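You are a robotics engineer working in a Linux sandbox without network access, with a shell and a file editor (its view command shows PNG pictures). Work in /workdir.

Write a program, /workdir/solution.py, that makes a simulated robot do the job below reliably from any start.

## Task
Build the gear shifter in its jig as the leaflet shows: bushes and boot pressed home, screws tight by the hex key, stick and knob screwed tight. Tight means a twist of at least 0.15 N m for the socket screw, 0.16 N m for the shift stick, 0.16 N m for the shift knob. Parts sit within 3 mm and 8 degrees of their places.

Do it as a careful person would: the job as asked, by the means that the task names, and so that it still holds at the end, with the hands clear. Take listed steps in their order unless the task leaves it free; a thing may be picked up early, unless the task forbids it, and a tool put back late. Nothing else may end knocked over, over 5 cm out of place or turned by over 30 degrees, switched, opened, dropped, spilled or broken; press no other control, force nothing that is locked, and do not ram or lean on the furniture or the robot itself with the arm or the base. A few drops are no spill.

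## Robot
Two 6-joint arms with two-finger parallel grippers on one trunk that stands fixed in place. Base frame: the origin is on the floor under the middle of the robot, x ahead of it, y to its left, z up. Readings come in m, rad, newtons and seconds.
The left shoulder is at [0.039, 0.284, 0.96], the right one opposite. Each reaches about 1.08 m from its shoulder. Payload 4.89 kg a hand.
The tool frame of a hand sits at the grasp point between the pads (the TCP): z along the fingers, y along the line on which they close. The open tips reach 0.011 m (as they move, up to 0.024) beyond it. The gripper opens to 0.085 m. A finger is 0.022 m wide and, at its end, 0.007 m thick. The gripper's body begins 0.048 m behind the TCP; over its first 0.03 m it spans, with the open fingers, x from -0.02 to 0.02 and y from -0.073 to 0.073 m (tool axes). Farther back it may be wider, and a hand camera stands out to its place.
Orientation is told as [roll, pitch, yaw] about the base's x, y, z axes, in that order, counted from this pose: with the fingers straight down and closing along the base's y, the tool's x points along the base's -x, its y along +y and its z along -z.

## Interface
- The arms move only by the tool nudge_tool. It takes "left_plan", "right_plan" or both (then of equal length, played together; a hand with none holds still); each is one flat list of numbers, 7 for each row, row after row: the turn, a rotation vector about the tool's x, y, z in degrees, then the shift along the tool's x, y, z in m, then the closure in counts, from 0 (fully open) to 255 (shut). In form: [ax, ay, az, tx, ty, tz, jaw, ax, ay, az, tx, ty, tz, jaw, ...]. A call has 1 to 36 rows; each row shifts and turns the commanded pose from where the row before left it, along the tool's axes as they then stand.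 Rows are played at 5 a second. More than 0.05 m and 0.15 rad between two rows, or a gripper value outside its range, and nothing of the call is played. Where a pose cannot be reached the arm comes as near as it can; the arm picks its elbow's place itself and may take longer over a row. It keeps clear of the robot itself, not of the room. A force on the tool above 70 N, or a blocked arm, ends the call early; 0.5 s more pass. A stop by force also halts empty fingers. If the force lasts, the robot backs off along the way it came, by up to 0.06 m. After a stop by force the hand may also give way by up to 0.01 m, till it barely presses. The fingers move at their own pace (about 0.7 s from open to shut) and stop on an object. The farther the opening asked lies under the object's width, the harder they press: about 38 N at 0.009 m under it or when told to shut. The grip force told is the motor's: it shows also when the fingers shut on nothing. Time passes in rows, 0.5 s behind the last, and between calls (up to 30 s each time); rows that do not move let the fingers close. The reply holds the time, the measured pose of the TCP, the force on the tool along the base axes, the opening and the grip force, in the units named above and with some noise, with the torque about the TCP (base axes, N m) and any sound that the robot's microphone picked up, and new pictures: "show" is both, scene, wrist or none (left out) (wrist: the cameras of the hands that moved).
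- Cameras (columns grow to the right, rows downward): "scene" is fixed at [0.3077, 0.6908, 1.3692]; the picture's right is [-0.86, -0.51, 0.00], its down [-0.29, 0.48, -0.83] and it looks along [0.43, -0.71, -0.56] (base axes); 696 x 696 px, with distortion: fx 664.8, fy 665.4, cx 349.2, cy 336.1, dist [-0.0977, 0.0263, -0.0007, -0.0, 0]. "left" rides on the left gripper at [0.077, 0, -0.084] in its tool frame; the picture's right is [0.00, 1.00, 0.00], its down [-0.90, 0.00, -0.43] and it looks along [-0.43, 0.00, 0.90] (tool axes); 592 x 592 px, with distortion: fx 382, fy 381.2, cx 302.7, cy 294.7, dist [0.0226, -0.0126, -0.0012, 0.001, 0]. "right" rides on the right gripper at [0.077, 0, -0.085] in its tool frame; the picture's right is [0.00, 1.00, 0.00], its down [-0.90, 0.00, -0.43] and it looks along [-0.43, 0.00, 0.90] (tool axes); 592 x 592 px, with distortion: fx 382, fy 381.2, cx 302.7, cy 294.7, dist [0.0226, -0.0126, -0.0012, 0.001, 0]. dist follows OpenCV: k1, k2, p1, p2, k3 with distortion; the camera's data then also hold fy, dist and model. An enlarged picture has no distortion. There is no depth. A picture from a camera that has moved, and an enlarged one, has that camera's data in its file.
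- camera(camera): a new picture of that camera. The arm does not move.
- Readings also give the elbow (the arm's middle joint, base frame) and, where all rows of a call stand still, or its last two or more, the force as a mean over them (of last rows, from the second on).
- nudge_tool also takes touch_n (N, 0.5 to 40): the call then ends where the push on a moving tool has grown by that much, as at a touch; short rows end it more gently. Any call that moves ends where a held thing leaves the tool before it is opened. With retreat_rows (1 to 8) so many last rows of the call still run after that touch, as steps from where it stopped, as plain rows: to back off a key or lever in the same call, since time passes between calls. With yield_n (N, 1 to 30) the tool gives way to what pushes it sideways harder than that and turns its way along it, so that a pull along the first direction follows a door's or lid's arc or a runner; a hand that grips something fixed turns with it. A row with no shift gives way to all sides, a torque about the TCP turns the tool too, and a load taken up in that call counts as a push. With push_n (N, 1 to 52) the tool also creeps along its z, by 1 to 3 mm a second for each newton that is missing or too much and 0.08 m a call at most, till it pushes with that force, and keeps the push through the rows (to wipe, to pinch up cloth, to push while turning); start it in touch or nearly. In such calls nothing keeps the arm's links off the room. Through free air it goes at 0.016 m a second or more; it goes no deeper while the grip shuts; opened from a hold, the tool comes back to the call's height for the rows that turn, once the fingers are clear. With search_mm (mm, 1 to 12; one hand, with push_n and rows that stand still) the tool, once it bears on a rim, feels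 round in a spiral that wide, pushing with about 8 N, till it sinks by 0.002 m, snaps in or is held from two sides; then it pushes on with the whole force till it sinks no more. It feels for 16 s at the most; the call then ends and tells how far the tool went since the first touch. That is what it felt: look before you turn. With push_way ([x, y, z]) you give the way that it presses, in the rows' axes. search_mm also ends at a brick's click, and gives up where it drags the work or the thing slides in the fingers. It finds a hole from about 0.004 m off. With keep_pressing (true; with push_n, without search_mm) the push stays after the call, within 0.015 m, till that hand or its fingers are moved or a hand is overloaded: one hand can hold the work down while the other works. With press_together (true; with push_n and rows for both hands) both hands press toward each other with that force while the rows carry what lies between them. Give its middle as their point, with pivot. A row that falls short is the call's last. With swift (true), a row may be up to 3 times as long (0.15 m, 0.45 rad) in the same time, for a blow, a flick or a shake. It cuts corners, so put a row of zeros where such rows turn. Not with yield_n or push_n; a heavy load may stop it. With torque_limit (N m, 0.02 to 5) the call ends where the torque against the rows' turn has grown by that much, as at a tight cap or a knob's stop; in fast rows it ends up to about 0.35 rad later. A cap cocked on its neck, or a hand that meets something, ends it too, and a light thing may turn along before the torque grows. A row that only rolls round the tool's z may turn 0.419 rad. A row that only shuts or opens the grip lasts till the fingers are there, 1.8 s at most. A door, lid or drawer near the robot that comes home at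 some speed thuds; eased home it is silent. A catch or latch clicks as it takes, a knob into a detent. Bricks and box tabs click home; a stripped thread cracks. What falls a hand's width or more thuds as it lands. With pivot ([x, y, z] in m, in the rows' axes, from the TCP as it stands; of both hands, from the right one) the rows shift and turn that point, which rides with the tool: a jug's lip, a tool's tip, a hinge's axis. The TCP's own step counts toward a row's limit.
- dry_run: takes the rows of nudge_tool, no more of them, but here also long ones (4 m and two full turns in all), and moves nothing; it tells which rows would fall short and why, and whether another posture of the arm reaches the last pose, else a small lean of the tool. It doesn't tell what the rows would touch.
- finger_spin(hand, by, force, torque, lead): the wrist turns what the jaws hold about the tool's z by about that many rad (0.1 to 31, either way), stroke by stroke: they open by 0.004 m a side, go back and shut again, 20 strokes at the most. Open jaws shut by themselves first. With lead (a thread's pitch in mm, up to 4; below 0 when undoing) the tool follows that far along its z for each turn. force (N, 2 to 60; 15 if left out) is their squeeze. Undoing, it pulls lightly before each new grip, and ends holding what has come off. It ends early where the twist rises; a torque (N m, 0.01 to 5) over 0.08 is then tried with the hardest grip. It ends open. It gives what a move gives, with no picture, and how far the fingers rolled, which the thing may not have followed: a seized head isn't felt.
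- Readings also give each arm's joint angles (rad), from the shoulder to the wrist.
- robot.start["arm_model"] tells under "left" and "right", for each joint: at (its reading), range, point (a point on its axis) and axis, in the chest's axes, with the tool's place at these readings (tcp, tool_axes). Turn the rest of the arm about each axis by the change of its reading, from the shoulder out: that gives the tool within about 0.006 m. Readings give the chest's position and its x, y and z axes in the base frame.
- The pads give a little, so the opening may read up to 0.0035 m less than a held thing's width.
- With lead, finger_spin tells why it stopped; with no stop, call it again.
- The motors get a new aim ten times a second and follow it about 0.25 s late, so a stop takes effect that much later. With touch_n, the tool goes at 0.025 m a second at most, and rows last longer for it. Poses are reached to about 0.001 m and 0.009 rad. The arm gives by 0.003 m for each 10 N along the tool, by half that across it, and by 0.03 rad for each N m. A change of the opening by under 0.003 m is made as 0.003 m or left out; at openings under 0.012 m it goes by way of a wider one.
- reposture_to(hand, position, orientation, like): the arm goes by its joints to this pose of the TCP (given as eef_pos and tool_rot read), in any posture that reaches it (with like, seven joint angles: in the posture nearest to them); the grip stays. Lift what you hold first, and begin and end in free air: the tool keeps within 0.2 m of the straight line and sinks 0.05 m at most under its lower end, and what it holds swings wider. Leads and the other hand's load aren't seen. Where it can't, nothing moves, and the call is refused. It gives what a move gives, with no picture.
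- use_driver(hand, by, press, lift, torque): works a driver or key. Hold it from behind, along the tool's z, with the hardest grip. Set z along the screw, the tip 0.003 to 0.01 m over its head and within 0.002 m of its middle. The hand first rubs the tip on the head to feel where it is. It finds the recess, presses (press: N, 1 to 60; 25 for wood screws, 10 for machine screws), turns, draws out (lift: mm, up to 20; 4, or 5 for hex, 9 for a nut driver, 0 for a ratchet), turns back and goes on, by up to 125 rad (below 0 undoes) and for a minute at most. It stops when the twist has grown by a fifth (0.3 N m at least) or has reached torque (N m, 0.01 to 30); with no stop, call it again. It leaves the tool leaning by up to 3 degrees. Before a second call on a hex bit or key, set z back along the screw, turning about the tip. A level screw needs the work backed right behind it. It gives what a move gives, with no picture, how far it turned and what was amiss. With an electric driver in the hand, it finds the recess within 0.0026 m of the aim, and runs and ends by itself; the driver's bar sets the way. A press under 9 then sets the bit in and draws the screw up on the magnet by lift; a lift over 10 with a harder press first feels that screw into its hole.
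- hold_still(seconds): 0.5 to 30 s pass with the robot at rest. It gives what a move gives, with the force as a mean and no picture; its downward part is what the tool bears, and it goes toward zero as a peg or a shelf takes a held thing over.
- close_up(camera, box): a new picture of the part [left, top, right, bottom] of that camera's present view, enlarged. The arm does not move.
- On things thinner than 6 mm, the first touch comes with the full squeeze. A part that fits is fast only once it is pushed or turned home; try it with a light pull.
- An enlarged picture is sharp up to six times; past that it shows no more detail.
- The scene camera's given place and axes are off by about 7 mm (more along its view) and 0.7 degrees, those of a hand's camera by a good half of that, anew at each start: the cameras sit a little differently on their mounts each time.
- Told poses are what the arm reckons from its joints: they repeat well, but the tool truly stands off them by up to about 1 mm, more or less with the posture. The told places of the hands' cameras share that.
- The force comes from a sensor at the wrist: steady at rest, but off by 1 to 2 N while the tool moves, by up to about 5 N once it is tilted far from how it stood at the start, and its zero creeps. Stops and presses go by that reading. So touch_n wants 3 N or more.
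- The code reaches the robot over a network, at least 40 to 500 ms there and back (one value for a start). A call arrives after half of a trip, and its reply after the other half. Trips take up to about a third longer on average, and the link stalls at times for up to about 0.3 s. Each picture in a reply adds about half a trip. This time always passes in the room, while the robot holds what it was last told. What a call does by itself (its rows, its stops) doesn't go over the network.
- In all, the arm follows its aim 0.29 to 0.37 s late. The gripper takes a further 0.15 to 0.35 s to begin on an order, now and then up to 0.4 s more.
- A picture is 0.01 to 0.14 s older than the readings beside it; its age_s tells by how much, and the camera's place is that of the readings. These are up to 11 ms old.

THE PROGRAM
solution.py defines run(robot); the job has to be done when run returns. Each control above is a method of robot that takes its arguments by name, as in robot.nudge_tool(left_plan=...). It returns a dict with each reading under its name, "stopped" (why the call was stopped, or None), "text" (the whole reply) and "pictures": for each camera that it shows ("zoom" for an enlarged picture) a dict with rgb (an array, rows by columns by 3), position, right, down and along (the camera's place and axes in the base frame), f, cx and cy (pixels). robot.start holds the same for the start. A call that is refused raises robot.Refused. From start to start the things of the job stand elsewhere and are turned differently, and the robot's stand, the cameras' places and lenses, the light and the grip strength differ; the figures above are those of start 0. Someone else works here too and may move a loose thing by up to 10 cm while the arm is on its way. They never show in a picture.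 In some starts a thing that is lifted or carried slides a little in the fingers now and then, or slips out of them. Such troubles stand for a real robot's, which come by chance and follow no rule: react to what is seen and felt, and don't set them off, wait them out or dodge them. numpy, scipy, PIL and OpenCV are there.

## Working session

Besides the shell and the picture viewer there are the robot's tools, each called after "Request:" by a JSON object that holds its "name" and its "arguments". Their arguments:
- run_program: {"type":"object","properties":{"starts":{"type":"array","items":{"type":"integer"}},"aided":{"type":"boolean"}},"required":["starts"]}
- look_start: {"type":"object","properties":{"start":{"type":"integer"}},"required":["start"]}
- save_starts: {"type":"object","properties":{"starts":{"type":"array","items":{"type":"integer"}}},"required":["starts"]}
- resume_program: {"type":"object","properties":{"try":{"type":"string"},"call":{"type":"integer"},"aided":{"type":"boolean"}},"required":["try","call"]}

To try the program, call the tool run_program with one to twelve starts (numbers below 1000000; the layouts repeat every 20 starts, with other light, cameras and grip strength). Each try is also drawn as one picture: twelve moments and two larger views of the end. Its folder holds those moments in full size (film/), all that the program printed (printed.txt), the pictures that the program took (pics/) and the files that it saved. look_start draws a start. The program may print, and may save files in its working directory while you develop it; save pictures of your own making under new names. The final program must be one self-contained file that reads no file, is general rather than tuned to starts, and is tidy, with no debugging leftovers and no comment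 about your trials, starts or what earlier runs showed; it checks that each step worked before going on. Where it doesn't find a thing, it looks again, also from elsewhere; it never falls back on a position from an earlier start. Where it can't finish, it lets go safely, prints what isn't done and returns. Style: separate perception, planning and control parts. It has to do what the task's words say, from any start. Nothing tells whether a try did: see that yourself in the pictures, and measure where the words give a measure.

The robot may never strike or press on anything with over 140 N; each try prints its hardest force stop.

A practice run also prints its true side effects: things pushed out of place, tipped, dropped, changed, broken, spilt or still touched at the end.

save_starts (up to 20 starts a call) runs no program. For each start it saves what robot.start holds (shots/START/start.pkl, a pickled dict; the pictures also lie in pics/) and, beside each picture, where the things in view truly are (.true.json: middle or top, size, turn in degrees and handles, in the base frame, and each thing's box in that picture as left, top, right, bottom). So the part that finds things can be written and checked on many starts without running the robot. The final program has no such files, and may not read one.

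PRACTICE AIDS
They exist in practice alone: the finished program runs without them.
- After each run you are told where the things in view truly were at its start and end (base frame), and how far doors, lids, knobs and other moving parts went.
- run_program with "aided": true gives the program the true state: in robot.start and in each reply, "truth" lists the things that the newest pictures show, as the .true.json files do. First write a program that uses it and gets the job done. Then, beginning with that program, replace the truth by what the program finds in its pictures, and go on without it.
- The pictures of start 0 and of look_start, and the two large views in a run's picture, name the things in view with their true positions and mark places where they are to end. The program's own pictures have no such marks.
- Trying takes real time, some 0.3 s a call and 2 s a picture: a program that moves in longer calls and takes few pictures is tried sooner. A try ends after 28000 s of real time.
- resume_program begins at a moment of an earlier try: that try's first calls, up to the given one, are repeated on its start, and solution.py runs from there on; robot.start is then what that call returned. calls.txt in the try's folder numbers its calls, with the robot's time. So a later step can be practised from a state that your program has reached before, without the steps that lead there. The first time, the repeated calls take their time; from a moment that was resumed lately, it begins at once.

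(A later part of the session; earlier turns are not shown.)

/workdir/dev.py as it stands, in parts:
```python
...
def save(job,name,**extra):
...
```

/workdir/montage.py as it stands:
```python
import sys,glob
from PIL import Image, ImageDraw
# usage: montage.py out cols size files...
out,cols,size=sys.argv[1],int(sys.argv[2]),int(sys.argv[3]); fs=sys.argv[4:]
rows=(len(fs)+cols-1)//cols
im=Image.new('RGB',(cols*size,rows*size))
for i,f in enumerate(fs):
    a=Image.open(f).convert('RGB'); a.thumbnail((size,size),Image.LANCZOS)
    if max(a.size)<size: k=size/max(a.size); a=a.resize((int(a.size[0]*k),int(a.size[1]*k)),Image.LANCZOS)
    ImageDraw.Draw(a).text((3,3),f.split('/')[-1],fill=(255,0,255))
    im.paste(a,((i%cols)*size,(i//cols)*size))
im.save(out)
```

```bash
cd /workdir && cat src/50_control.py; cat pm.py
```

```text
# ======================================================================================
# Control
# ======================================================================================

JAW_OPENINGS = np.array([0, 8.3, 18.4, 35.2, 52.5, 68.5, 85.1]) * MM
JAW_COUNTS = (255, 230, 200, 150, 100, 50, 0)
SQUEEZE = 12 * MM
GIVE_PER_NEWTON = 0.4 * MM
GIVE_PER_TORQUE = 0.03
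TURN_STEP = 7.5 * DEG
STRAIN_STEP = 4 * DEG
EASY_TWIST = 0.08
PARKING = {"left": (0.42, 0.46, 1.08), "right": (0.42, -0.46, 1.08)}


class Lost(Trouble):
    """A thing is not where it was thought to be."""

    def __init__(self, thing, how):
        super().__init__(f"the {thing.kind} {how}")
        self.thing = thing


def capped(vector, length):
    return vector * min(1.0, length / max(np.linalg.norm(vector), 1e-12))


def arc(pose, point, angle):
    """The rows' poses for a clockwise turn about the vertical through a point."""
    count = int(np.ceil(abs(angle) / TURN_STEP - 1e-6))
    return [turned_about(pose, point, -UP * part) for part in np.linspace(0, angle, count + 1)[1:]]


def rows_to(start, end):
    """The rows that lead from one pose to the next: one, unless the step is too long for that."""
    step = inverse(start) @ end
    angle, shift = turn_vector(step[:3, :3]), step[:3, 3]
    count = int(max(np.linalg.norm(angle) / 0.145, np.linalg.norm(shift) / 0.048)) + 1
    return [[*(angle / count / DEG), *(shift / count @ turn(angle * done / count))] for done in range(count)]


class Zero:
    """What a wrist's sensor reads in free air. That creeps, and changes with the way the tool points."""

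    def __init__(self):
        self.samples = [(None, -UP, np.zeros(6))] * 2

    def note(self, load, axis, wrench):
        self.samples.append((load, axis, wrench))

    def at(self, axis):
        loads, axes, wrenches = map(np.array, zip(*self.samples))
        alike = loads[1:] == loads[:-1]
        steps, changes = np.diff(axes, axis=0)[alike], np.diff(wrenches, axis=0)[alike]
        slopes = np.linalg.solve(steps.T @ steps + 0.01 * np.eye(3), steps.T @ changes)
        return (wrenches + (axis - axes) @ slopes)[-1 - alike[-1]:].mean(0)


class Arm:
    """One arm with its gripper and camera. Poses are in the frame in which its camera's place is told."""

    def __init__(self, robot, side, bench):
        self.robot, self.side, self.bench, self.partner = robot, side, bench, None
        self.shift, self.twist, self.optics = np.zeros(3), np.eye(3), Optics()
        self.lead = np.eye(4)    # from the measured pose to the commanded one
        self.zero = Zero()
        self.snaps = 0           # how many snaps were heard while it worked
        self.asked, self.load, self.grip, self.hold = FULL_OPENING, None, None, None
        self.note(robot.start)
        self.lens = {key: robot.start["pictures"][side][key] for key in ("f", "cx", "cy")}
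        self.picture_size = len(robot.start["pictures"][side]["rgb"])
        self.view_of(robot.start["pictures"][side])

    # ---- What it knows

    def note(self, reply):
        self.told = tool_pose(reply[self.side + "_eef_pos"], reply[self.side + "_tool_rot"])
        force = reply.get(self.side + "_mean force", reply[self.side + "_contact_force"])
        self.wrench = np.append(force, reply[self.side + "_wrist_torque"])
        self.force, self.torque = np.split(self.wrench - self.zero.at(self.told[:3, 2]), 2)
        self.opening, self.stopped = float(reply[self.side + "_opening"]), reply.get("stopped")
        self.snaps += "heard: snap" in (reply.get("text") or "")
        self.carry_load()

    def note_lead(self, aim, pushed):
        """Rows count from the commanded pose, off which friction and loads keep the tool."""
        if pushed:
            aim = shifted(aim, (self.pose[2, 3] - aim[2, 3] - GIVE_PER_NEWTON * self.force[2]) * UP)
        lead = np.eye(4) if self.stopped else inverse(self.pose) @ aim
        farthest = 0.7 * MM + GIVE_PER_NEWTON * max(np.linalg.norm(self.force) - 1.5, 0)
        widest = 0.006 + GIVE_PER_TORQUE * np.linalg.norm(self.torque)
        self.lead = make_pose(capped(0.8 * lead[:3, 3], farthest), turn(capped(0.8 * turn_vector(lead[:3, :3]), widest)))

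    def note_zero(self):
        """To be called where the hand rests in free air."""
        self.zero.note(self.load, self.told[:3, 2], self.wrench)

    def carry_load(self):
        if self.load is not None:
            self.load.pose = self.pose @ self.hold

    def check_load(self):
        if self.load is not None and self.opening < (self.grip.width - self.grip.give) * MM:
            thing, self.load = self.load, None
            raise Lost(thing, "slipped out of the fingers")

    @property
    def pose(self):
        return make_pose(self.told[:3, 3] + self.shift, self.twist @ self.told[:3, :3])

    @property
    def aim(self):
        return self.pose @ self.lead

    def holding(self, pose):
        """The tool's pose that has the held thing at this pose."""
        return pose @ inverse(self.hold)

    def skin(self):
        """Points all over the hand and what it holds."""
        skin = gripper_skin(round(max(self.opening, self.asked) / MM))
        return skin if self.load is None else np.vstack([skin, apply(self.hold, self.load.shape.corners)])

    def twist_about(self, point):
        """The torque with which the hand turns something clockwise about the vertical through a point."""
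        return (self.torque + np.cross(self.pose[:3, 3] - point, self.force))[2]

    # ---- Its camera

    def view_of(self, picture):
        view = View(picture, self.optics, self.opening)
        self.shift, self.twist = view.tool[:3, 3] - self.told[:3, 3], view.tool[:3, :3] @ self.told[:3, :3].T
        self.carry_load()
        return view

    def look(self):
        return self.view_of(self.robot.camera(camera=self.side)["pictures"][self.side])

    def close_up(self, points):
        """An enlarged picture that takes in these points."""
        local = apply(inverse(self.pose @ CAMERA_MOUNT @ self.optics.correction), points)
        pixels = self.lens["f"] * local[:, :2] / np.maximum(local[:, 2:], 0.01) + (self.lens["cx"], self.lens["cy"])
        low, high = (np.clip(bound, 0, self.picture_size) for bound in (pixels.min(0), pixels.max(0)))
        size = int(np.clip((high - low).max(), 100, self.picture_size))
        left, top = np.clip((low + high - size) / 2, 0, self.picture_size - size).astype(int).tolist()
        reply = self.robot.close_up(camera=self.side, box=[left, top, left + size, top + size])
        return self.view_of(reply["pictures"]["zoom"])

    # ---- Its moves

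    def send(self, rows, **options):
        jaw = round(np.interp(self.asked, JAW_OPENINGS, JAW_COUNTS))
        plan = [float(number) for row in rows for number in (*row, jaw)]
        try:
            self.note(self.robot.nudge_tool(**{self.side + "_plan": plan}, **options))
        except self.robot.Refused as refusal:
            raise Trouble(f"a move of the {self.side} arm was refused: {refusal}") from refusal

    def play(self, poses, rest=0, **options):
        """Moves through the poses, then stands for so many rows. Tells whether nothing stopped it."""
        rows, aim = [], self.aim
        for pose in poses:
            rows += rows_to(aim, pose)
            aim = pose
        rows += [np.zeros(6)] * max(rest, not rows)
        if "push_n" in options:
            reading = options["push_n"] + self.zero.at(self.told[:3, 2])[2]
            options.update(push_n=float(np.clip(reading, 1, 52)), push_way=(-self.pose[2, :3]).tolist())
        for first in range(0, len(rows), 36):
            self.send(rows[first:first + 36], **options)
            if self.stopped:
                break
        self.note_lead(aim, "push_n" in options)
        self.check_load()
        return not self.stopped

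    def slide(self, pose, step=0.01, **options):
        """Goes straight to a pose."""
        return self.play(leg(self.side, self.pose, pose, step, 0.1), **options)

    def slide_on(self, pose):
        """Goes straight to a pose, unless it is there already."""
        if not np.allclose(pose, self.pose):
            self.slide(pose)

    def rise(self, height, step=8 * MM):
        self.persevere(lambda goal: self.slide(goal, step), shifted(self.pose, height * UP))

    def feel_to(self, pose, step=3 * MM, force=8):
        """Goes gently towards a pose. Tells whether it touched something on the way."""
        return not self.slide(pose, step, touch_n=float(force))

    def push(self, force, rows=8):
        self.play([], rest=rows, push_n=force)

    def steer(self, point):
        """Brings the foot of the held thing right over a point; friction in the joints leaves it beside it."""
        for _ in range(3):
            miss = (point - self.load.pose[:3, 3]) * (1, 1, 0)
            if np.linalg.norm(miss) < 0.5 * MM:
                break
            self.play([shifted(self.aim, 0.8 * miss)], rest=1)

    def swing(self, point, angle, **options):
        """Turns clockwise about the vertical through a point. Tells whether nothing stopped it."""
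        return self.play(arc(self.pose, point, angle), **options)

    def wind(self, point, angle, push, torque):
        """Turns a thing clockwise about the vertical through a point: briskly while that is easy, else in
        small steps until the twist has reached the torque. Returns the angle turned and the highest twist.
        """
        first, turned, highest, twists = yaw_of(self.pose), 0.0, 0.0, [0.0] * 3
        for _ in range(int(angle / STRAIN_STEP) + 5):
            if len(twists) > 2 and max(twists[-2:]) < EASY_TWIST:
                self.swing(point, angle - turned, push_n=push, torque_limit=0.15)
                twists = []
            else:
                self.play(arc(self.aim, point, STRAIN_STEP), rest=3)
            twists.append(self.twist_about(point))
            highest = max(highest, sum(twists[-2:]) / 2)
            turned = (first - yaw_of(self.pose) + 10 * DEG) % (2 * np.pi) - 10 * DEG
            room = angle - turned + (-STRAIN_STEP if twists[-1] < EASY_TWIST else STRAIN_STEP)
            if highest >= torque or room < 0 or len(twists) > 12:
                break
        return turned, highest

    def unwind(self, point):
        """Turns back until the twist is off."""
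        for _ in range(4):
            twist = self.twist_about(point)
            if abs(twist) < 0.04:
                break
            self.play(arc(self.aim, point, -0.1 * twist - np.sign(twist) * DEG), rest=2)

    def rock(self, point):
        """Rocks what the hand holds round a point under a light pull, then takes the pull off."""
        lifted, twists = shifted(self.pose, 1.5 * MM * UP), 3 * DEG * np.sin(np.linspace(0, 4 * np.pi, 16))
        leans = ring_points(1.2 * DEG, 0, 16) + np.outer(twists, UP)
        self.play([turned_about(lifted, point, lean) for lean in leans] + [lifted], rest=1)
        self.play([self.pose], rest=2)

    def draw_out(self, point, depth):
        """Lifts a key out of its socket at a point; one that sticks would lift the work with it, so it is eased."""
        clear = self.pose[2, 3] + depth
        for pull in np.linspace(5, 8, 6):
            self.unwind(point)
            if not self.feel_to(shifted(self.aim, (clear - self.aim[2, 3]) * UP), 1.2 * MM, pull + max(self.force[2], 0)):
                return
            self.rock(point)
        raise Trouble("the key sticks in a screw")

    def false_twist(self, point):
        """The twist that is still read when the hand has come free; the last readings were off by as much."""
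        twist = self.twist_about(point)
        self.note_zero()
        return twist

    def persevere(self, move, goal):
        """Does a free move. It stops where something that lay between the fingers leaves them; then it goes on."""
        for _ in range(3):
            if move(goal):
                return
            if "left the tool" not in self.stopped:
                break
            self.play([], rest=3)
        raise Trouble(f"the {self.side} arm was stopped on its way")

    def go_over(self, pose, rest=0):
        def move(goal):
            step = 0.04 if self.load is None else 0.03
            route = plan_route(self.side, self.pose, goal, self.skin(), self.bench.obstacles(self.load), step)
            return self.play(route, rest)

        self.persevere(move, pose)
        if rest >= 2:
            self.note_zero()

    def travel(self, pose, rest=2):
        """Goes to a pose over the things on the bench, with the other arm out of the way."""
        self.partner.park()
        self.go_over(pose, rest)

    @property
    def parked(self):
        return np.linalg.norm(self.pose[:3, 3] - PARKING[self.side]) < 0.02

    def park(self):
        if not self.parked:
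            self.go_over(tool_pose(PARKING[self.side], (0, 0, 0)))

    # ---- Its fingers

    def move_jaws(self, opening):
        self.asked = float(np.clip(opening, 0, FULL_OPENING))
        self.play([], rest=2)

    def pinch(self, grip):
        """Shuts the fingers. Tells whether they met something of the grip's width."""
        self.move_jaws(grip.width * MM - SQUEEZE)
        return -grip.give < self.opening / MM - grip.width < 2

    def seize(self, thing, grip):
        """Takes hold of a thing. Tells whether the fingers met it as they should."""
        if not self.pinch(grip):
            return False
        self.load, self.grip, self.hold = thing, grip, centred(grip, inverse(self.pose) @ thing.pose)
        self.carry_load()
        return True

    def release(self, gap=4 * MM):
        self.load = None
        self.move_jaws(self.opening + 2 * gap)


"""pm.py cols size RUN:call ... ; call -> latest picture at or before that log call; 'o' suffix = overlay; RUN:fN = film frame"""
import sys,glob,os,re,subprocess
def picture(run,call):
    ov=call.endswith('o'); call=call.rstrip('o')
    if call[0]=='f': return sorted(glob.glob('runs/%s/film/*'%run))[int(call[1:])]
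    call=int(call)
    if ov: return [f for f in sorted(glob.glob('runs/%s/ov/*'%run)) if int(os.path.basename(f)[:4])<=call][-1]
    k=sum(1 for l in open('runs/%s/log.txt'%run) if (m:=re.match(r'\s+#(\d+) (camera|close_up)',l)) and int(m.group(1))<=call)
    fs=[f for f in sorted(glob.glob('runs/%s/pics/*.png'%run),key=lambda f:int(os.path.basename(f).split('_')[0])) if not os.path.basename(f).startswith('000')]
    return fs[k-1]
if __name__=='__main__':
    pre=os.environ.get('R','022')
    fs=[picture(pre+'_start'+a.split(':')[0],c) for a in sys.argv[3:] for c in a.split(':')[1].split(',')]
    subprocess.run(['python','montage.py','/tmp/m.png',sys.argv[1],sys.argv[2],*fs])
```

```bash
cd /workdir && for s in 80 88; do echo == $s; ls runs/025_start$s/pics | grep png | awk -F_ '$1+0>=115 && $1+0<=200' | tr '\n' ' '; echo; done; echo == 95; ls runs/025_start95/pics | grep png | grep -v zoom | tr '\n' ' '; ls runs/025_start95/pics | grep png | tail -32 | tr '\n' ' '; echo; ls runs/025_start85/pics | grep png | grep -v zoom | tr '\n' ' '
```

```text
== 80
117_zoom.png 122_zoom.png 133_zoom.png 142_left.png 145_left.png 147_left.png 149_left.png 153_right.png 155_right.png 158_zoom.png 161_zoom.png 163_zoom.png 165_zoom.png 173_zoom.png 179_zoom.png 182_zoom.png 189_zoom.png 
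== 88
120_zoom.png 131_zoom.png 140_left.png 142_left.png 144_left.png 146_left.png 150_right.png 152_right.png 154_zoom.png 157_zoom.png 159_zoom.png 163_zoom.png 170_zoom.png 175_zoom.png 179_zoom.png 186_zoom.png 192_zoom.png 195_zoom.png 
== 95
000_left.png 000_right.png 000_scene.png 004_left.png 006_left.png 010_right.png 013_right.png 716_left.png 718_left.png 720_left.png 722_left.png 725_right.png 727_right.png 655_zoom.png 669_zoom.png 677_zoom.png 693_zoom.png 698_zoom.png 708_zoom.png 716_left.png 718_left.png 720_left.png 722_left.png 725_right.png 727_right.png 729_zoom.png 731_zoom.png 733_zoom.png 736_zoom.png 738_zoom.png 740_zoom.png 743_zoom.png 745_zoom.png 747_zoom.png 749_zoom.png 755_zoom.png 761_zoom.png 765_zoom.png 771_zoom.png 777_zoom.png 781_zoom.png 822_zoom.png 830_zoom.png 836_zoom.png 839_zoom.png 
000_left.png 000_right.png 000_scene.png 004_left.png 006_left.png 010_right.png 013_right.png 239_right.png 242_right.png 245_left.png 247_left.png 250_right.png 252_right.png 
```

```bash
cd /workdir && python montage.py /tmp/m.png 4 340 runs/025_start80/pics/{133_zoom,142_left,145_left,158_zoom}.png runs/025_start88/pics/{131_zoom,140_left,142_left,154_zoom}.png runs/025_start95/pics/{708_zoom,716_left,718_left,729_zoom}.png
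```

```text
(no output)
```

View /tmp/m.png

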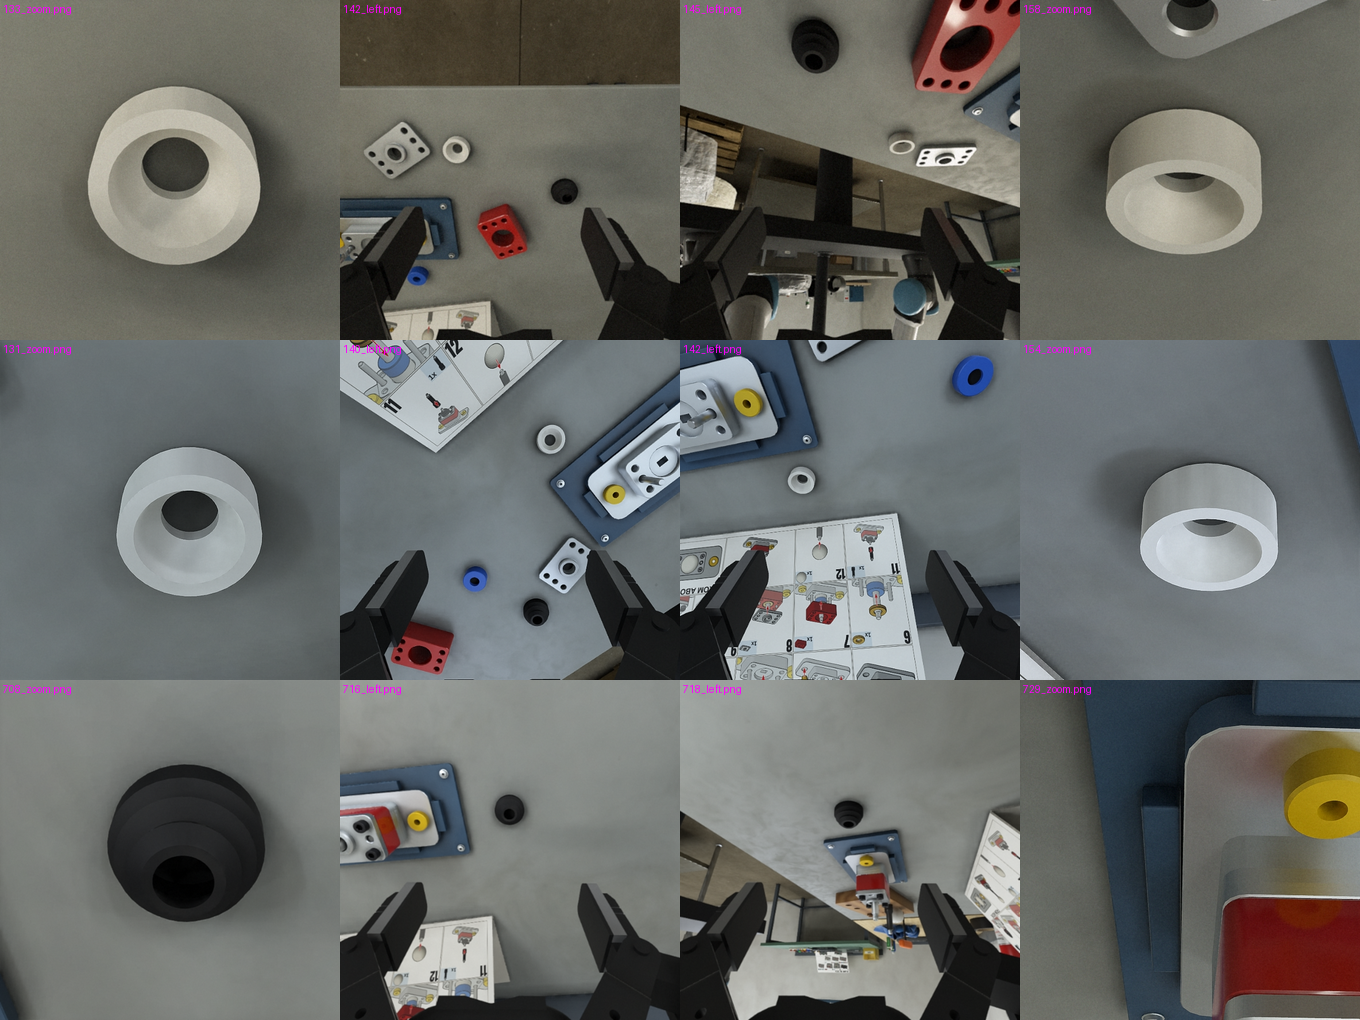

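Request:
{"name": "run_program", "arguments": {"starts": [81,82,83,84,86,90,92,93,98]}}

```text
start 81: the program ran to its end; ended at 2044 s after 865 calls; force stops 0; side effects: none; picture: runs/026_start81/film.png
truly, at the start (base frame, m): dowel pin middle [0.72, -0.216, 0.767], turned -65.0 degrees; dowel pin middle [0.735, -0.248, 0.767], turned -65.0 degrees; white pivot cup middle [0.703, -0.099, 0.748], turned -24.0 degrees; blue pivot cap middle [0.78, 0.171, 0.747], turned -8.0 degrees; ball lever middle [0.858, -0.123, 0.79], turned 41.0 degrees; brass thrust ring middle [0.737, -0.374, 0.785], turned -65.0 degrees; red collar middle [0.947, 0.044, 0.756], turned -36.0 degrees; retainer plate middle [0.848, 0.4, 0.747], turned 70.0 degrees; yellow mount bush middle [0.677, -0.248, 0.773], turned -65.0 degrees; yellow mount bush middle [0.699, -0.293, 0.773], turned -65.0 degrees; socket screw middle [0.753, -0.295, 0.77], turned -65.0 degrees; socket screw middle [0.768, -0.327, 0.77], turned -65.0 degrees; socket screw middle [0.783, -0.358, 0.77], turned -65.0 degrees; socket screw middle [0.798, -0.39, 0.77], turned -65.0 degrees; dust boot middle [0.747, 0.377, 0.752], turned 73.0 degrees; shift stick middle [0.798, -0.251, 0.816], turned -65.0 degrees
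truly, at the end (base frame, m): dowel pin middle [0.831, 0.042, 0.795], turned -12.0 degrees; dowel pin middle [0.83, -0.022, 0.795], turned -57.0 degrees; blue pivot cap middle [0.83, 0.01, 0.799], turned -38.0 degrees; red collar middle [0.83, 0.011, 0.798], turned -91.0 degrees; retainer plate middle [0.83, 0.011, 0.821], turned -91.0 degrees; yellow mount bush middle [0.831, 0.076, 0.76], turned -109.0 degrees; yellow mount bush middle [0.829, -0.056, 0.76], turned 31.0 degrees; socket screw middle [0.813, 0.043, 0.803], turned -97.0 degrees; socket screw middle [0.847, -0.022, 0.803], turned 29.0 degrees; socket screw middle [0.847, 0.042, 0.803], turned -14.0 degrees; socket screw middle [0.813, -0.021, 0.803], turned -52.0 degrees; dust boot middle [0.83, 0.011, 0.834], turned -17.0 degrees; shift stick middle [0.83, 0.011, 0.892], turned -45.0 degrees; shift knob middle [0.83, 0.011, 0.943], turned 3.0 degrees
The bush snapped home.
The bush snapped home.
A screw is tight at 0.35 N m.
A screw is tight at 0.30 N m.
A screw is tight at 0.36 N m.
A screw is tight at 0.46 N m.
The boot snapped home.
The stick is tight at 0.29 N m.
The knob is tight at 0.61 N m.
The shifter is built.

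start 82: the program ran to its end; ended at 1863 s after 750 calls; force stops 0; side effects: none; picture: runs/026_start82/film.png
truly, at the start (base frame, m): dowel pin middle [0.836, -0.218, 0.767], turned -112.0 degrees; dowel pin middle [0.824, -0.25, 0.767], turned -112.0 degrees; white pivot cup middle [0.707, -0.042, 0.748], turned -115.0 degrees; blue pivot cap middle [0.908, 0.409, 0.747], turned -139.0 degrees; ball lever middle [0.738, -0.136, 0.79], turned -92.0 degrees; brass thrust ring middle [0.733, -0.338, 0.785], turned -112.0 degrees; red collar middle [0.837, 0.257, 0.756], turned -104.0 degrees; retainer plate middle [0.684, 0.052, 0.747], turned -130.0 degrees; yellow mount bush middle [0.784, -0.208, 0.773], turned -112.0 degrees; yellow mount bush middle [0.766, -0.254, 0.773], turned -112.0 degrees; socket screw middle [0.801, -0.295, 0.77], turned -112.0 degrees; socket screw middle [0.789, -0.328, 0.77], turned -112.0 degrees; socket screw middle [0.776, -0.36, 0.77], turned -112.0 degrees; socket screw middle [0.763, -0.393, 0.77], turned -112.0 degrees; dust boot middle [0.743, 0.223, 0.752], turned -53.0 degrees; shift stick middle [0.865, -0.299, 0.816], turned -112.0 degrees
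truly, at the end (base frame, m): dowel pin middle [0.83, -0.008, 0.795], turned -124.0 degrees; dowel pin middle [0.829, -0.072, 0.795], turned -80.0 degrees; blue pivot cap middle [0.83, -0.04, 0.799], turned 158.0 degrees; red collar middle [0.83, -0.041, 0.798], turned 89.0 degrees; retainer plate middle [0.829, -0.041, 0.821], turned -91.0 degrees; yellow mount bush middle [0.831, 0.026, 0.76], turned -50.0 degrees; yellow mount bush middle [0.829, -0.106, 0.76], turned -22.0 degrees; socket screw middle [0.813, -0.008, 0.803], turned 118.0 degrees; socket screw middle [0.847, -0.072, 0.803], turned -105.0 degrees; socket screw middle [0.847, -0.009, 0.803], turned -22.0 degrees; socket screw middle [0.813, -0.072, 0.803], turned -40.0 degrees; dust boot middle [0.829, -0.041, 0.834], turned -125.0 degrees; shift stick middle [0.83, -0.04, 0.892], turned -90.0 degrees; shift knob middle [0.83, -0.04, 0.943], turned 94.0 degrees
The bush snapped home.
The bush snapped home.
A screw is tight at 0.24 N m.
A screw is tight at 0.34 N m.
A screw is tight at 0.37 N m.
A screw is tight at 0.34 N m.
The boot snapped home.
The stick is tight at 0.27 N m.
The knob is tight at 0.49 N m.
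The shifter is built.

start 83: the program ran to its end; ended at 2075 s after 888 calls; force stops 0; side effects: none; picture: runs/026_start83/film.png
truly, at the start (base frame, m): dowel pin middle [0.86, -0.185, 0.767], turned -121.0 degrees; dowel pin middle [0.842, -0.215, 0.767], turned -121.0 degrees; white pivot cup middle [0.7, 0.232, 0.748], turned -2.0 degrees; blue pivot cap middle [0.769, 0.097, 0.747], turned -164.0 degrees; ball lever middle [1.006, 0.01, 0.79], turned -98.0 degrees; brass thrust ring middle [0.738, -0.287, 0.785], turned -121.0 degrees; red collar middle [0.862, 0.177, 0.756], turned -85.0 degrees; retainer plate middle [0.964, 0.162, 0.747], turned 172.0 degrees; yellow mount bush middle [0.81, -0.167, 0.773], turned -121.0 degrees; yellow mount bush middle [0.785, -0.21, 0.773], turned -121.0 degrees; socket screw middle [0.813, -0.256, 0.77], turned -121.0 degrees; socket screw middle [0.795, -0.286, 0.77], turned -121.0 degrees; socket screw middle [0.777, -0.316, 0.77], turned -121.0 degrees; socket screw middle [0.759, -0.346, 0.77], turned -121.0 degrees; dust boot middle [0.85, 0.324, 0.752], turned 4.0 degrees; shift stick middle [0.875, -0.27, 0.816], turned -121.0 degrees
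truly, at the end (base frame, m): dowel pin middle [0.88, 0.042, 0.795], turned -124.0 degrees; dowel pin middle [0.879, -0.022, 0.795], turned -102.0 degrees; white pivot cup middle [0.88, 0.01, 0.784], turned -64.0 degrees; blue pivot cap middle [0.88, 0.01, 0.799], turned 134.0 degrees; ball lever middle [0.88, 0.01, 0.811], turned -94.0 degrees; red collar middle [0.879, 0.01, 0.798], turned -91.0 degrees; retainer plate middle [0.879, 0.01, 0.821], turned 89.0 degrees; yellow mount bush middle [0.881, 0.076, 0.76], turned -164.0 degrees; yellow mount bush middle [0.879, -0.056, 0.76], turned -41.0 degrees; socket screw middle [0.863, 0.042, 0.803], turned 118.0 degrees; socket screw middle [0.897, -0.022, 0.803], turned -78.0 degrees; socket screw middle [0.897, 0.042, 0.803], turned -107.0 degrees; socket screw middle [0.863, -0.022, 0.803], turned -114.0 degrees; dust boot middle [0.879, 0.01, 0.834], turned -64.0 degrees; shift stick middle [0.879, 0.011, 0.892], turned -112.0 degrees; shift knob middle [0.879, 0.011, 0.943], turned 20.0 degrees
The bush snapped home.
The bush snapped home.
A screw is tight at 0.57 N m.
A screw is tight at 0.45 N m.
A screw is tight at 0.34 N m.
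A screw is tight at 0.39 N m.
The boot snapped home.
The stick is tight at 0.34 N m.
The knob is tight at 0.63 N m.
The shifter is built.

start 84: the program ran to its end; ended at 1616 s after 476 calls; force stops 0; side effects: none; picture: runs/026_start84/film.png
truly, at the start (base frame, m): dowel pin middle [0.823, -0.189, 0.767], turned -100.0 degrees; dowel pin middle [0.816, -0.223, 0.767], turned -100.0 degrees; white pivot cup middle [0.873, 0.336, 0.748], turned 36.0 degrees; blue pivot cap middle [0.76, 0.381, 0.747], turned -1.0 degrees; ball lever middle [0.965, -0.303, 0.79], turned 113.0 degrees; brass thrust ring middle [0.745, -0.327, 0.785], turned -100.0 degrees; red collar middle [0.761, -0.092, 0.756], turned 24.0 degrees; retainer plate middle [0.807, 0.178, 0.747], turned 42.0 degrees; yellow mount bush middle [0.77, -0.189, 0.773], turned -100.0 degrees; yellow mount bush middle [0.761, -0.239, 0.773], turned -100.0 degrees; socket screw middle [0.804, -0.272, 0.77], turned -100.0 degrees; socket screw middle [0.797, -0.306, 0.77], turned -100.0 degrees; socket screw middle [0.791, -0.341, 0.77], turned -100.0 degrees; socket screw middle [0.785, -0.375, 0.77], turned -100.0 degrees; dust boot middle [0.71, 0.188, 0.752], turned 62.0 degrees; shift stick middle [0.866, -0.263, 0.816], turned -100.0 degrees
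truly, at the end (base frame, m): dowel pin middle [0.88, 0.042, 0.795], turned -120.0 degrees; dowel pin middle [0.88, -0.022, 0.795], turned -90.0 degrees; white pivot cup middle [0.88, 0.01, 0.785], turned -28.0 degrees; blue pivot cap middle [0.76, 0.381, 0.747], turned -1.0 degrees; ball lever middle [1.007, -0.176, 0.751], turned -83.0 degrees; brass thrust ring middle [0.745, -0.327, 0.785], turned -100.0 degrees; red collar middle [0.761, -0.092, 0.756], turned 24.0 degrees; retainer plate middle [0.807, 0.178, 0.747], turned 42.0 degrees; yellow mount bush middle [0.88, 0.076, 0.76], turned -139.0 degrees; yellow mount bush middle [0.88, -0.056, 0.76], turned -11.0 degrees; socket screw middle [0.804, -0.272, 0.77], turned -100.0 degrees; socket screw middle [0.797, -0.306, 0.77], turned -100.0 degrees; socket screw middle [0.791, -0.341, 0.77], turned -100.0 degrees; socket screw middle [0.785, -0.375, 0.77], turned -100.0 degrees; dust boot middle [0.71, 0.188, 0.752], turned 62.0 degrees; shift stick middle [0.866, -0.263, 0.816], turned -99.0 degrees
The bush snapped home.
The bush snapped home.
fitting the cup: the cup could not be gripped
fitting the lever: the lever slipped out of the fingers
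fitting the lever: the lever can't be laid so that it can be taken
fitting the lever: the lever can't be laid so that it can be taken
fitting the lever: the lever can't be laid so that it can be taken
fitting the lever: the lever can't be laid so that it can be taken
Stopped, as it goes wrong again and again. Not done: fitting the lever, fitting the cap, fitting the ring, fitting the collar, fitting the plate, fitting the screw, fitting the screw, fitting the screw, fitting the screw, tightening a screw, tightening a screw, tightening a screw, tightening a screw, putting the key back, fitting the boot, fitting the stick, fitting the knob.

start 86: the program ran to its end; ended at 2117 s after 866 calls; force stops 0; side effects: none; picture: runs/026_start86/film.png
truly, at the start (base frame, m): dowel pin middle [0.823, -0.161, 0.767], turned -111.0 degrees; dowel pin middle [0.811, -0.193, 0.767], turned -111.0 degrees; white pivot cup middle [0.802, 0.158, 0.748], turned -158.0 degrees; blue pivot cap middle [0.77, -0.053, 0.747], turned -57.0 degrees; ball lever middle [0.673, -0.019, 0.79], turned 129.0 degrees; brass thrust ring middle [0.721, -0.282, 0.785], turned -111.0 degrees; red collar middle [0.845, 0.435, 0.756], turned 159.0 degrees; retainer plate middle [0.783, 0.287, 0.747], turned 128.0 degrees; yellow mount bush middle [0.771, -0.151, 0.773], turned -111.0 degrees; yellow mount bush middle [0.753, -0.198, 0.773], turned -111.0 degrees; socket screw middle [0.789, -0.239, 0.77], turned -111.0 degrees; socket screw middle [0.777, -0.271, 0.77], turned -111.0 degrees; socket screw middle [0.765, -0.304, 0.77], turned -111.0 degrees; socket screw middle [0.752, -0.337, 0.77], turned -111.0 degrees; dust boot middle [0.978, 0.018, 0.752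], turned 98.0 degrees; shift stick middle [0.853, -0.241, 0.816], turned -111.0 degrees
truly, at the end (base frame, m): dowel pin middle [0.88, 0.042, 0.795], turned -125.0 degrees; dowel pin middle [0.879, -0.022, 0.795], turned -102.0 degrees; white pivot cup middle [0.88, 0.01, 0.784], turned -179.0 degrees; red collar middle [0.88, 0.01, 0.798], turned 89.0 degrees; retainer plate middle [0.879, 0.01, 0.821], turned 89.0 degrees; yellow mount bush middle [0.881, 0.076, 0.76], turned -138.0 degrees; socket screw middle [0.863, 0.042, 0.803], turned 115.0 degrees; socket screw middle [0.897, -0.022, 0.803], turned -85.0 degrees; socket screw middle [0.897, 0.042, 0.803], turned -102.0 degrees; socket screw middle [0.863, -0.022, 0.803], turned -99.0 degrees; dust boot middle [0.879, 0.01, 0.834], turned 46.0 degrees; shift stick middle [0.88, 0.011, 0.892], turned -84.0 degrees; shift knob middle [0.88, 0.012, 0.943], turned 11.0 degrees
The bush snapped home.
The bush snapped home.
A screw is tight at 0.40 N m.
A screw is tight at 0.38 N m.
A screw is tight at 0.38 N m.
A screw is tight at 0.40 N m.
The boot snapped home.
The stick is tight at 0.25 N m.
The knob is tight at 0.52 N m.
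The shifter is built.

start 90: the program ran to its end; ended at 1908 s after 817 calls; force stops 0; side effects: none; picture: runs/026_start90/film.png
truly, at the start (base frame, m): dowel pin middle [0.895, -0.195, 0.767], turned -96.0 degrees; dowel pin middle [0.891, -0.23, 0.767], turned -96.0 degrees; white pivot cup middle [0.687, 0.306, 0.748], turned -178.0 degrees; blue pivot cap middle [0.711, 0.119, 0.747], turned -41.0 degrees; ball lever middle [1.0, -0.077, 0.79], turned -4.0 degrees; brass thrust ring middle [0.827, -0.339, 0.785], turned -96.0 degrees; red collar middle [0.755, -0.093, 0.756], turned -38.0 degrees; retainer plate middle [0.982, 0.224, 0.747], turned 68.0 degrees; yellow mount bush middle [0.842, -0.2, 0.773], turned -96.0 degrees; yellow mount bush middle [0.837, -0.249, 0.773], turned -96.0 degrees; socket screw middle [0.882, -0.279, 0.77], turned -96.0 degrees; socket screw middle [0.878, -0.314, 0.77], turned -96.0 degrees; socket screw middle [0.874, -0.349, 0.77], turned -96.0 degrees; socket screw middle [0.871, -0.384, 0.77], turned -96.0 degrees; dust boot middle [0.791, 0.246, 0.752], turned 172.0 degrees; shift stick middle [0.943, -0.266, 0.816], turned -96.0 degrees
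truly, at the end (base frame, m): dowel pin middle [0.88, -0.072, 0.795], turned -79.0 degrees; white pivot cup middle [0.88, -0.04, 0.784], turned 156.0 degrees; blue pivot cap middle [0.88, -0.039, 0.799], turned -9.0 degrees; ball lever middle [0.88, -0.04, 0.811], turned -95.0 degrees; red collar middle [0.88, -0.04, 0.798], turned 89.0 degrees; retainer plate middle [0.88, -0.04, 0.821], turned 89.0 degrees; yellow mount bush middle [0.879, -0.106, 0.76], turned -12.0 degrees; socket screw middle [0.863, -0.007, 0.803], turned -102.0 degrees; socket screw middle [0.897, -0.072, 0.803], turned -73.0 degrees; socket screw middle [0.897, -0.008, 0.803], turned 5.0 degrees; socket screw middle [0.863, -0.071, 0.803], turned -94.0 degrees; dust boot middle [0.88, -0.04, 0.834], turned 97.0 degrees; shift stick middle [0.88, -0.039, 0.892], turned -84.0 degrees; shift knob middle [0.88, -0.039, 0.943], turned -2.0 degrees
The bush snapped home.
The bush snapped home.
A screw is tight at 0.38 N m.
A screw is tight at 0.38 N m.
A screw is tight at 0.39 N m.
A screw is tight at 0.47 N m.
The boot snapped home.
The stick is tight at 0.29 N m.
The knob is tight at 0.46 N m.
The shifter is built.

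start 92: the program ran to its end; ended at 2267 s after 903 calls; force stops 0; side effects: none; picture: runs/026_start92/film.png
truly, at the start (base frame, m): dowel pin middle [0.777, -0.201, 0.767], turned -89.0 degrees; dowel pin middle [0.778, -0.236, 0.767], turned -89.0 degrees; white pivot cup middle [1.025, -0.017, 0.748], turned 160.0 degrees; blue pivot cap middle [0.74, 0.291, 0.747], turned -73.0 degrees; ball lever middle [0.758, -0.093, 0.79], turned -178.0 degrees; brass thrust ring middle [0.728, -0.352, 0.785], turned -89.0 degrees; red collar middle [0.747, 0.001, 0.756], turned -34.0 degrees; retainer plate middle [0.819, 0.174, 0.747], turned -151.0 degrees; yellow mount bush middle [0.726, -0.212, 0.773], turned -89.0 degrees; yellow mount bush middle [0.726, -0.262, 0.773], turned -89.0 degrees; socket screw middle [0.775, -0.286, 0.77], turned -89.0 degrees; socket screw middle [0.775, -0.321, 0.77], turned -89.0 degrees; socket screw middle [0.776, -0.356, 0.77], turned -89.0 degrees; socket screw middle [0.776, -0.391, 0.77], turned -89.0 degrees; dust boot middle [1.035, 0.143, 0.752], turned 78.0 degrees; shift stick middle [0.834, -0.265, 0.816], turned -89.0 degrees
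truly, at the end (base frame, m): dowel pin middle [0.881, 0.042, 0.795], turned -57.0 degrees; dowel pin middle [0.88, -0.022, 0.795], turned -80.0 degrees; white pivot cup middle [0.88, 0.01, 0.784], turned 95.0 degrees; blue pivot cap middle [0.88, 0.01, 0.799], turned -123.0 degrees; red collar middle [0.88, 0.01, 0.798], turned -91.0 degrees; retainer plate middle [0.88, 0.01, 0.821], turned -91.0 degrees; yellow mount bush middle [0.881, 0.076, 0.76], turned -131.0 degrees; yellow mount bush middle [0.879, -0.056, 0.76], turned 0.0 degrees; socket screw middle [0.863, 0.042, 0.803], turned -94.0 degrees; socket screw middle [0.897, -0.022, 0.803], turned 14.0 degrees; socket screw middle [0.897, 0.042, 0.803], turned -3.0 degrees; socket screw middle [0.863, -0.022, 0.803], turned -73.0 degrees; dust boot middle [0.88, 0.01, 0.834], turned 30.0 degrees; shift stick middle [0.88, 0.01, 0.892], turned -74.0 degrees; shift knob middle [0.88, 0.01, 0.943], turned 19.0 degrees
The bush snapped home.
The bush snapped home.
fitting the cup: the cup doesn't go in
A screw is tight at 0.38 N m.
A screw is tight at 0.38 N m.
A screw is tight at 0.38 N m.
A screw is tight at 0.43 N m.
The boot snapped home.
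The stick is tight at 0.27 N m.
The knob is tight at 0.59 N m.
The shifter is built.

start 93: the program ran to its end; ended at 2039 s after 864 calls; force stops 0; side effects: none; picture: runs/026_start93/film.png
truly, at the start (base frame, m): dowel pin middle [0.871, -0.22, 0.767], turned -83.0 degrees; dowel pin middle [0.875, -0.255, 0.767], turned -83.0 degrees; white pivot cup middle [0.647, 0.047, 0.748], turned -62.0 degrees; blue pivot cap middle [0.945, 0.068, 0.747], turned -146.0 degrees; ball lever middle [0.899, 0.092, 0.756], turned -133.0 degrees; brass thrust ring middle [0.837, -0.375, 0.785], turned -83.0 degrees; red collar middle [0.912, 0.304, 0.756], turned -160.0 degrees; retainer plate middle [0.863, 0.197, 0.747], turned 172.0 degrees; yellow mount bush middle [0.821, -0.237, 0.773], turned -83.0 degrees; yellow mount bush middle [0.827, -0.286, 0.773], turned -83.0 degrees; socket screw middle [0.877, -0.305, 0.77], turned -83.0 degrees; socket screw middle [0.881, -0.34, 0.77], turned -83.0 degrees; socket screw middle [0.886, -0.375, 0.77], turned -83.0 degrees; socket screw middle [0.89, -0.409, 0.77], turned -83.0 degrees; dust boot middle [0.753, 0.267, 0.752], turned 140.0 degrees; shift stick middle [0.934, -0.278, 0.816], turned -83.0 degrees
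truly, at the end (base frame, m): dowel pin middle [0.831, 0.043, 0.795], turned -12.0 degrees; dowel pin middle [0.83, -0.021, 0.795], turned -75.0 degrees; white pivot cup middle [0.83, 0.01, 0.784], turned -103.0 degrees; blue pivot cap middle [0.83, 0.011, 0.799], turned 163.0 degrees; ball lever middle [0.83, 0.011, 0.811], turned -94.0 degrees; red collar middle [0.83, 0.01, 0.798], turned 89.0 degrees; retainer plate middle [0.83, 0.011, 0.821], turned 89.0 degrees; yellow mount bush middle [0.831, 0.076, 0.76], turned 42.0 degrees; yellow mount bush middle [0.829, -0.056, 0.76], turned 9.0 degrees; socket screw middle [0.813, 0.043, 0.803], turned -101.0 degrees; socket screw middle [0.847, -0.022, 0.803], turned 26.0 degrees; socket screw middle [0.847, 0.042, 0.803], turned -22.0 degrees; socket screw middle [0.813, -0.021, 0.803], turned -72.0 degrees; dust boot middle [0.83, 0.011, 0.834], turned 56.0 degrees; shift stick middle [0.831, 0.012, 0.892], turned -56.0 degrees; shift knob middle [0.831, 0.012, 0.943], turned 5.0 degrees
The bush snapped home.
The bush snapped home.
A screw is tight at 0.35 N m.
A screw is tight at 0.33 N m.
A screw is tight at 0.54 N m.
A screw is tight at 0.37 N m.
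The boot snapped home.
The stick is tight at 0.27 N m.
The knob is tight at 0.71 N m.
The shifter is built.

start 98: the program ran to its end; ended at 2241 s after 875 calls; force stops 0; side effects: none; picture: runs/026_start98/film.png
truly, at the start (base frame, m): dowel pin middle [0.932, -0.146, 0.767], turned -89.0 degrees; dowel pin middle [0.933, -0.181, 0.767], turned -89.0 degrees; white pivot cup middle [0.714, 0.355, 0.748], turned 42.0 degrees; blue pivot cap middle [0.74, 0.257, 0.747], turned -119.0 degrees; ball lever middle [0.772, -0.417, 0.79], turned 50.0 degrees; brass thrust ring middle [0.883, -0.297, 0.785], turned -89.0 degrees; red collar middle [0.727, 0.081, 0.756], turned 82.0 degrees; retainer plate middle [0.88, 0.25, 0.747], turned 100.0 degrees; yellow mount bush middle [0.881, -0.157, 0.773], turned -89.0 degrees; yellow mount bush middle [0.882, -0.207, 0.773], turned -89.0 degrees; socket screw middle [0.93, -0.231, 0.77], turned -89.0 degrees; socket screw middle [0.931, -0.266, 0.77], turned -89.0 degrees; socket screw middle [0.931, -0.301, 0.77], turned -89.0 degrees; socket screw middle [0.932, -0.336, 0.77], turned -89.0 degrees; dust boot middle [0.805, 0.154, 0.752], turned 163.0 degrees; shift stick middle [0.99, -0.21, 0.816], turned -89.0 degrees
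truly, at the end (base frame, m): dowel pin middle [0.88, 0.042, 0.795], turned -125.0 degrees; dowel pin middle [0.879, -0.022, 0.795], turned -80.0 degrees; white pivot cup middle [0.88, 0.01, 0.784], turned -26.0 degrees; blue pivot cap middle [0.88, 0.01, 0.799], turned 167.0 degrees; red collar middle [0.88, 0.009, 0.798], turned 89.0 degrees; retainer plate middle [0.88, 0.01, 0.821], turned 89.0 degrees; yellow mount bush middle [0.881, 0.076, 0.76], turned -140.0 degrees; yellow mount bush middle [0.879, -0.056, 0.76], turned -1.0 degrees; socket screw middle [0.863, 0.042, 0.803], turned -92.0 degrees; socket screw middle [0.897, -0.022, 0.803], turned -78.0 degrees; socket screw middle [0.897, 0.042, 0.803], turned -16.0 degrees; socket screw middle [0.863, -0.022, 0.803], turned -82.0 degrees; dust boot middle [0.88, 0.01, 0.835], turned 5.0 degrees; shift stick middle [0.88, 0.011, 0.892], turned -86.0 degrees; shift knob middle [0.88, 0.011, 0.943], turned -36.0 degrees
The bush snapped home.
The bush snapped home.
A screw is tight at 0.28 N m.
A screw is tight at 0.45 N m.
A screw is tight at 0.48 N m.
A screw is tight at 0.43 N m.
The boot snapped home.
The stick is tight at 0.26 N m.
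The knob is tight at 0.65 N m.
The shifter is built.
```

```bash
cd /workdir
python - <<'E'
import glob
from PIL import Image, ImageDraw
starts=[81,82,83,84,86,90,92,93,98]
W,H=512,320
sheet=Image.new('RGB',(W*3,H*3))
for i,s in enumerate(starts):
    f=sorted(glob.glob(f'runs/026_start{s}/film/*.png'))[-1]
    im=Image.open(f).convert('RGB').resize((W,H),Image.LANCZOS)
    ImageDraw.Draw(im).text((5,5),str(s),fill=(255,255,0))
    sheet.paste(im,((i%3)*W,(i//3)*H))
sheet.save('/tmp/ends.png')
E
ls runs/026_start84/pics | grep png | awk -F_ '$1+0>=150' | tr '\n' ' '
```

```text
152_right.png 155_right.png 158_zoom.png 161_zoom.png 163_zoom.png 165_zoom.png 172_zoom.png 177_zoom.png 181_zoom.png 190_right.png 192_right.png 195_left.png 197_left.png 201_right.png 203_right.png 205_zoom.png 208_zoom.png 210_zoom.png 218_zoom.png 220_zoom.png 222_zoom.png 230_zoom.png 232_zoom.png 234_zoom.png 242_zoom.png 244_zoom.png 246_zoom.png 255_zoom.png 257_zoom.png 260_zoom.png 267_zoom.png 270_zoom.png 272_zoom.png 280_zoom.png 282_zoom.png 284_zoom.png 288_left.png 290_left.png 294_right.png 296_right.png 303_zoom.png 305_zoom.png 308_zoom.png 315_zoom.png 317_zoom.png 319_zoom.png 327_zoom.png 329_zoom.png 331_zoom.png 339_zoom.png 341_zoom.png 343_zoom.png 351_zoom.png 353_zoom.png 355_zoom.png 363_zoom.png 366_zoom.png 368_zoom.png 372_left.png 374_left.png 377_right.png 379_right.png 387_zoom.png 389_zoom.png 391_zoom.png 398_zoom.png 400_zoom.png 403_zoom.png 410_zoom.png 412_zoom.png 414_zoom.png 422_zoom.png 424_zoom.png 426_zoom.png 433_zoom.png 435_zoom.png 437_zoom.png 445_zoom.png 447_zoom.png 449_zoom.png 453_left.png 455_left.png 458_right.png 460_right.png 468_zoom.png 470_zoom.png 472_zoom.png 479_zoom.png 481_zoom.png 483_zoom.png 491_zoom.png 493_zoom.png 495_zoom.png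 502_zoom.png 504_zoom.png 506_zoom.png 514_zoom.png 516_zoom.png 518_zoom.png 525_zoom.png 527_zoom.png 529_zoom.png 
```

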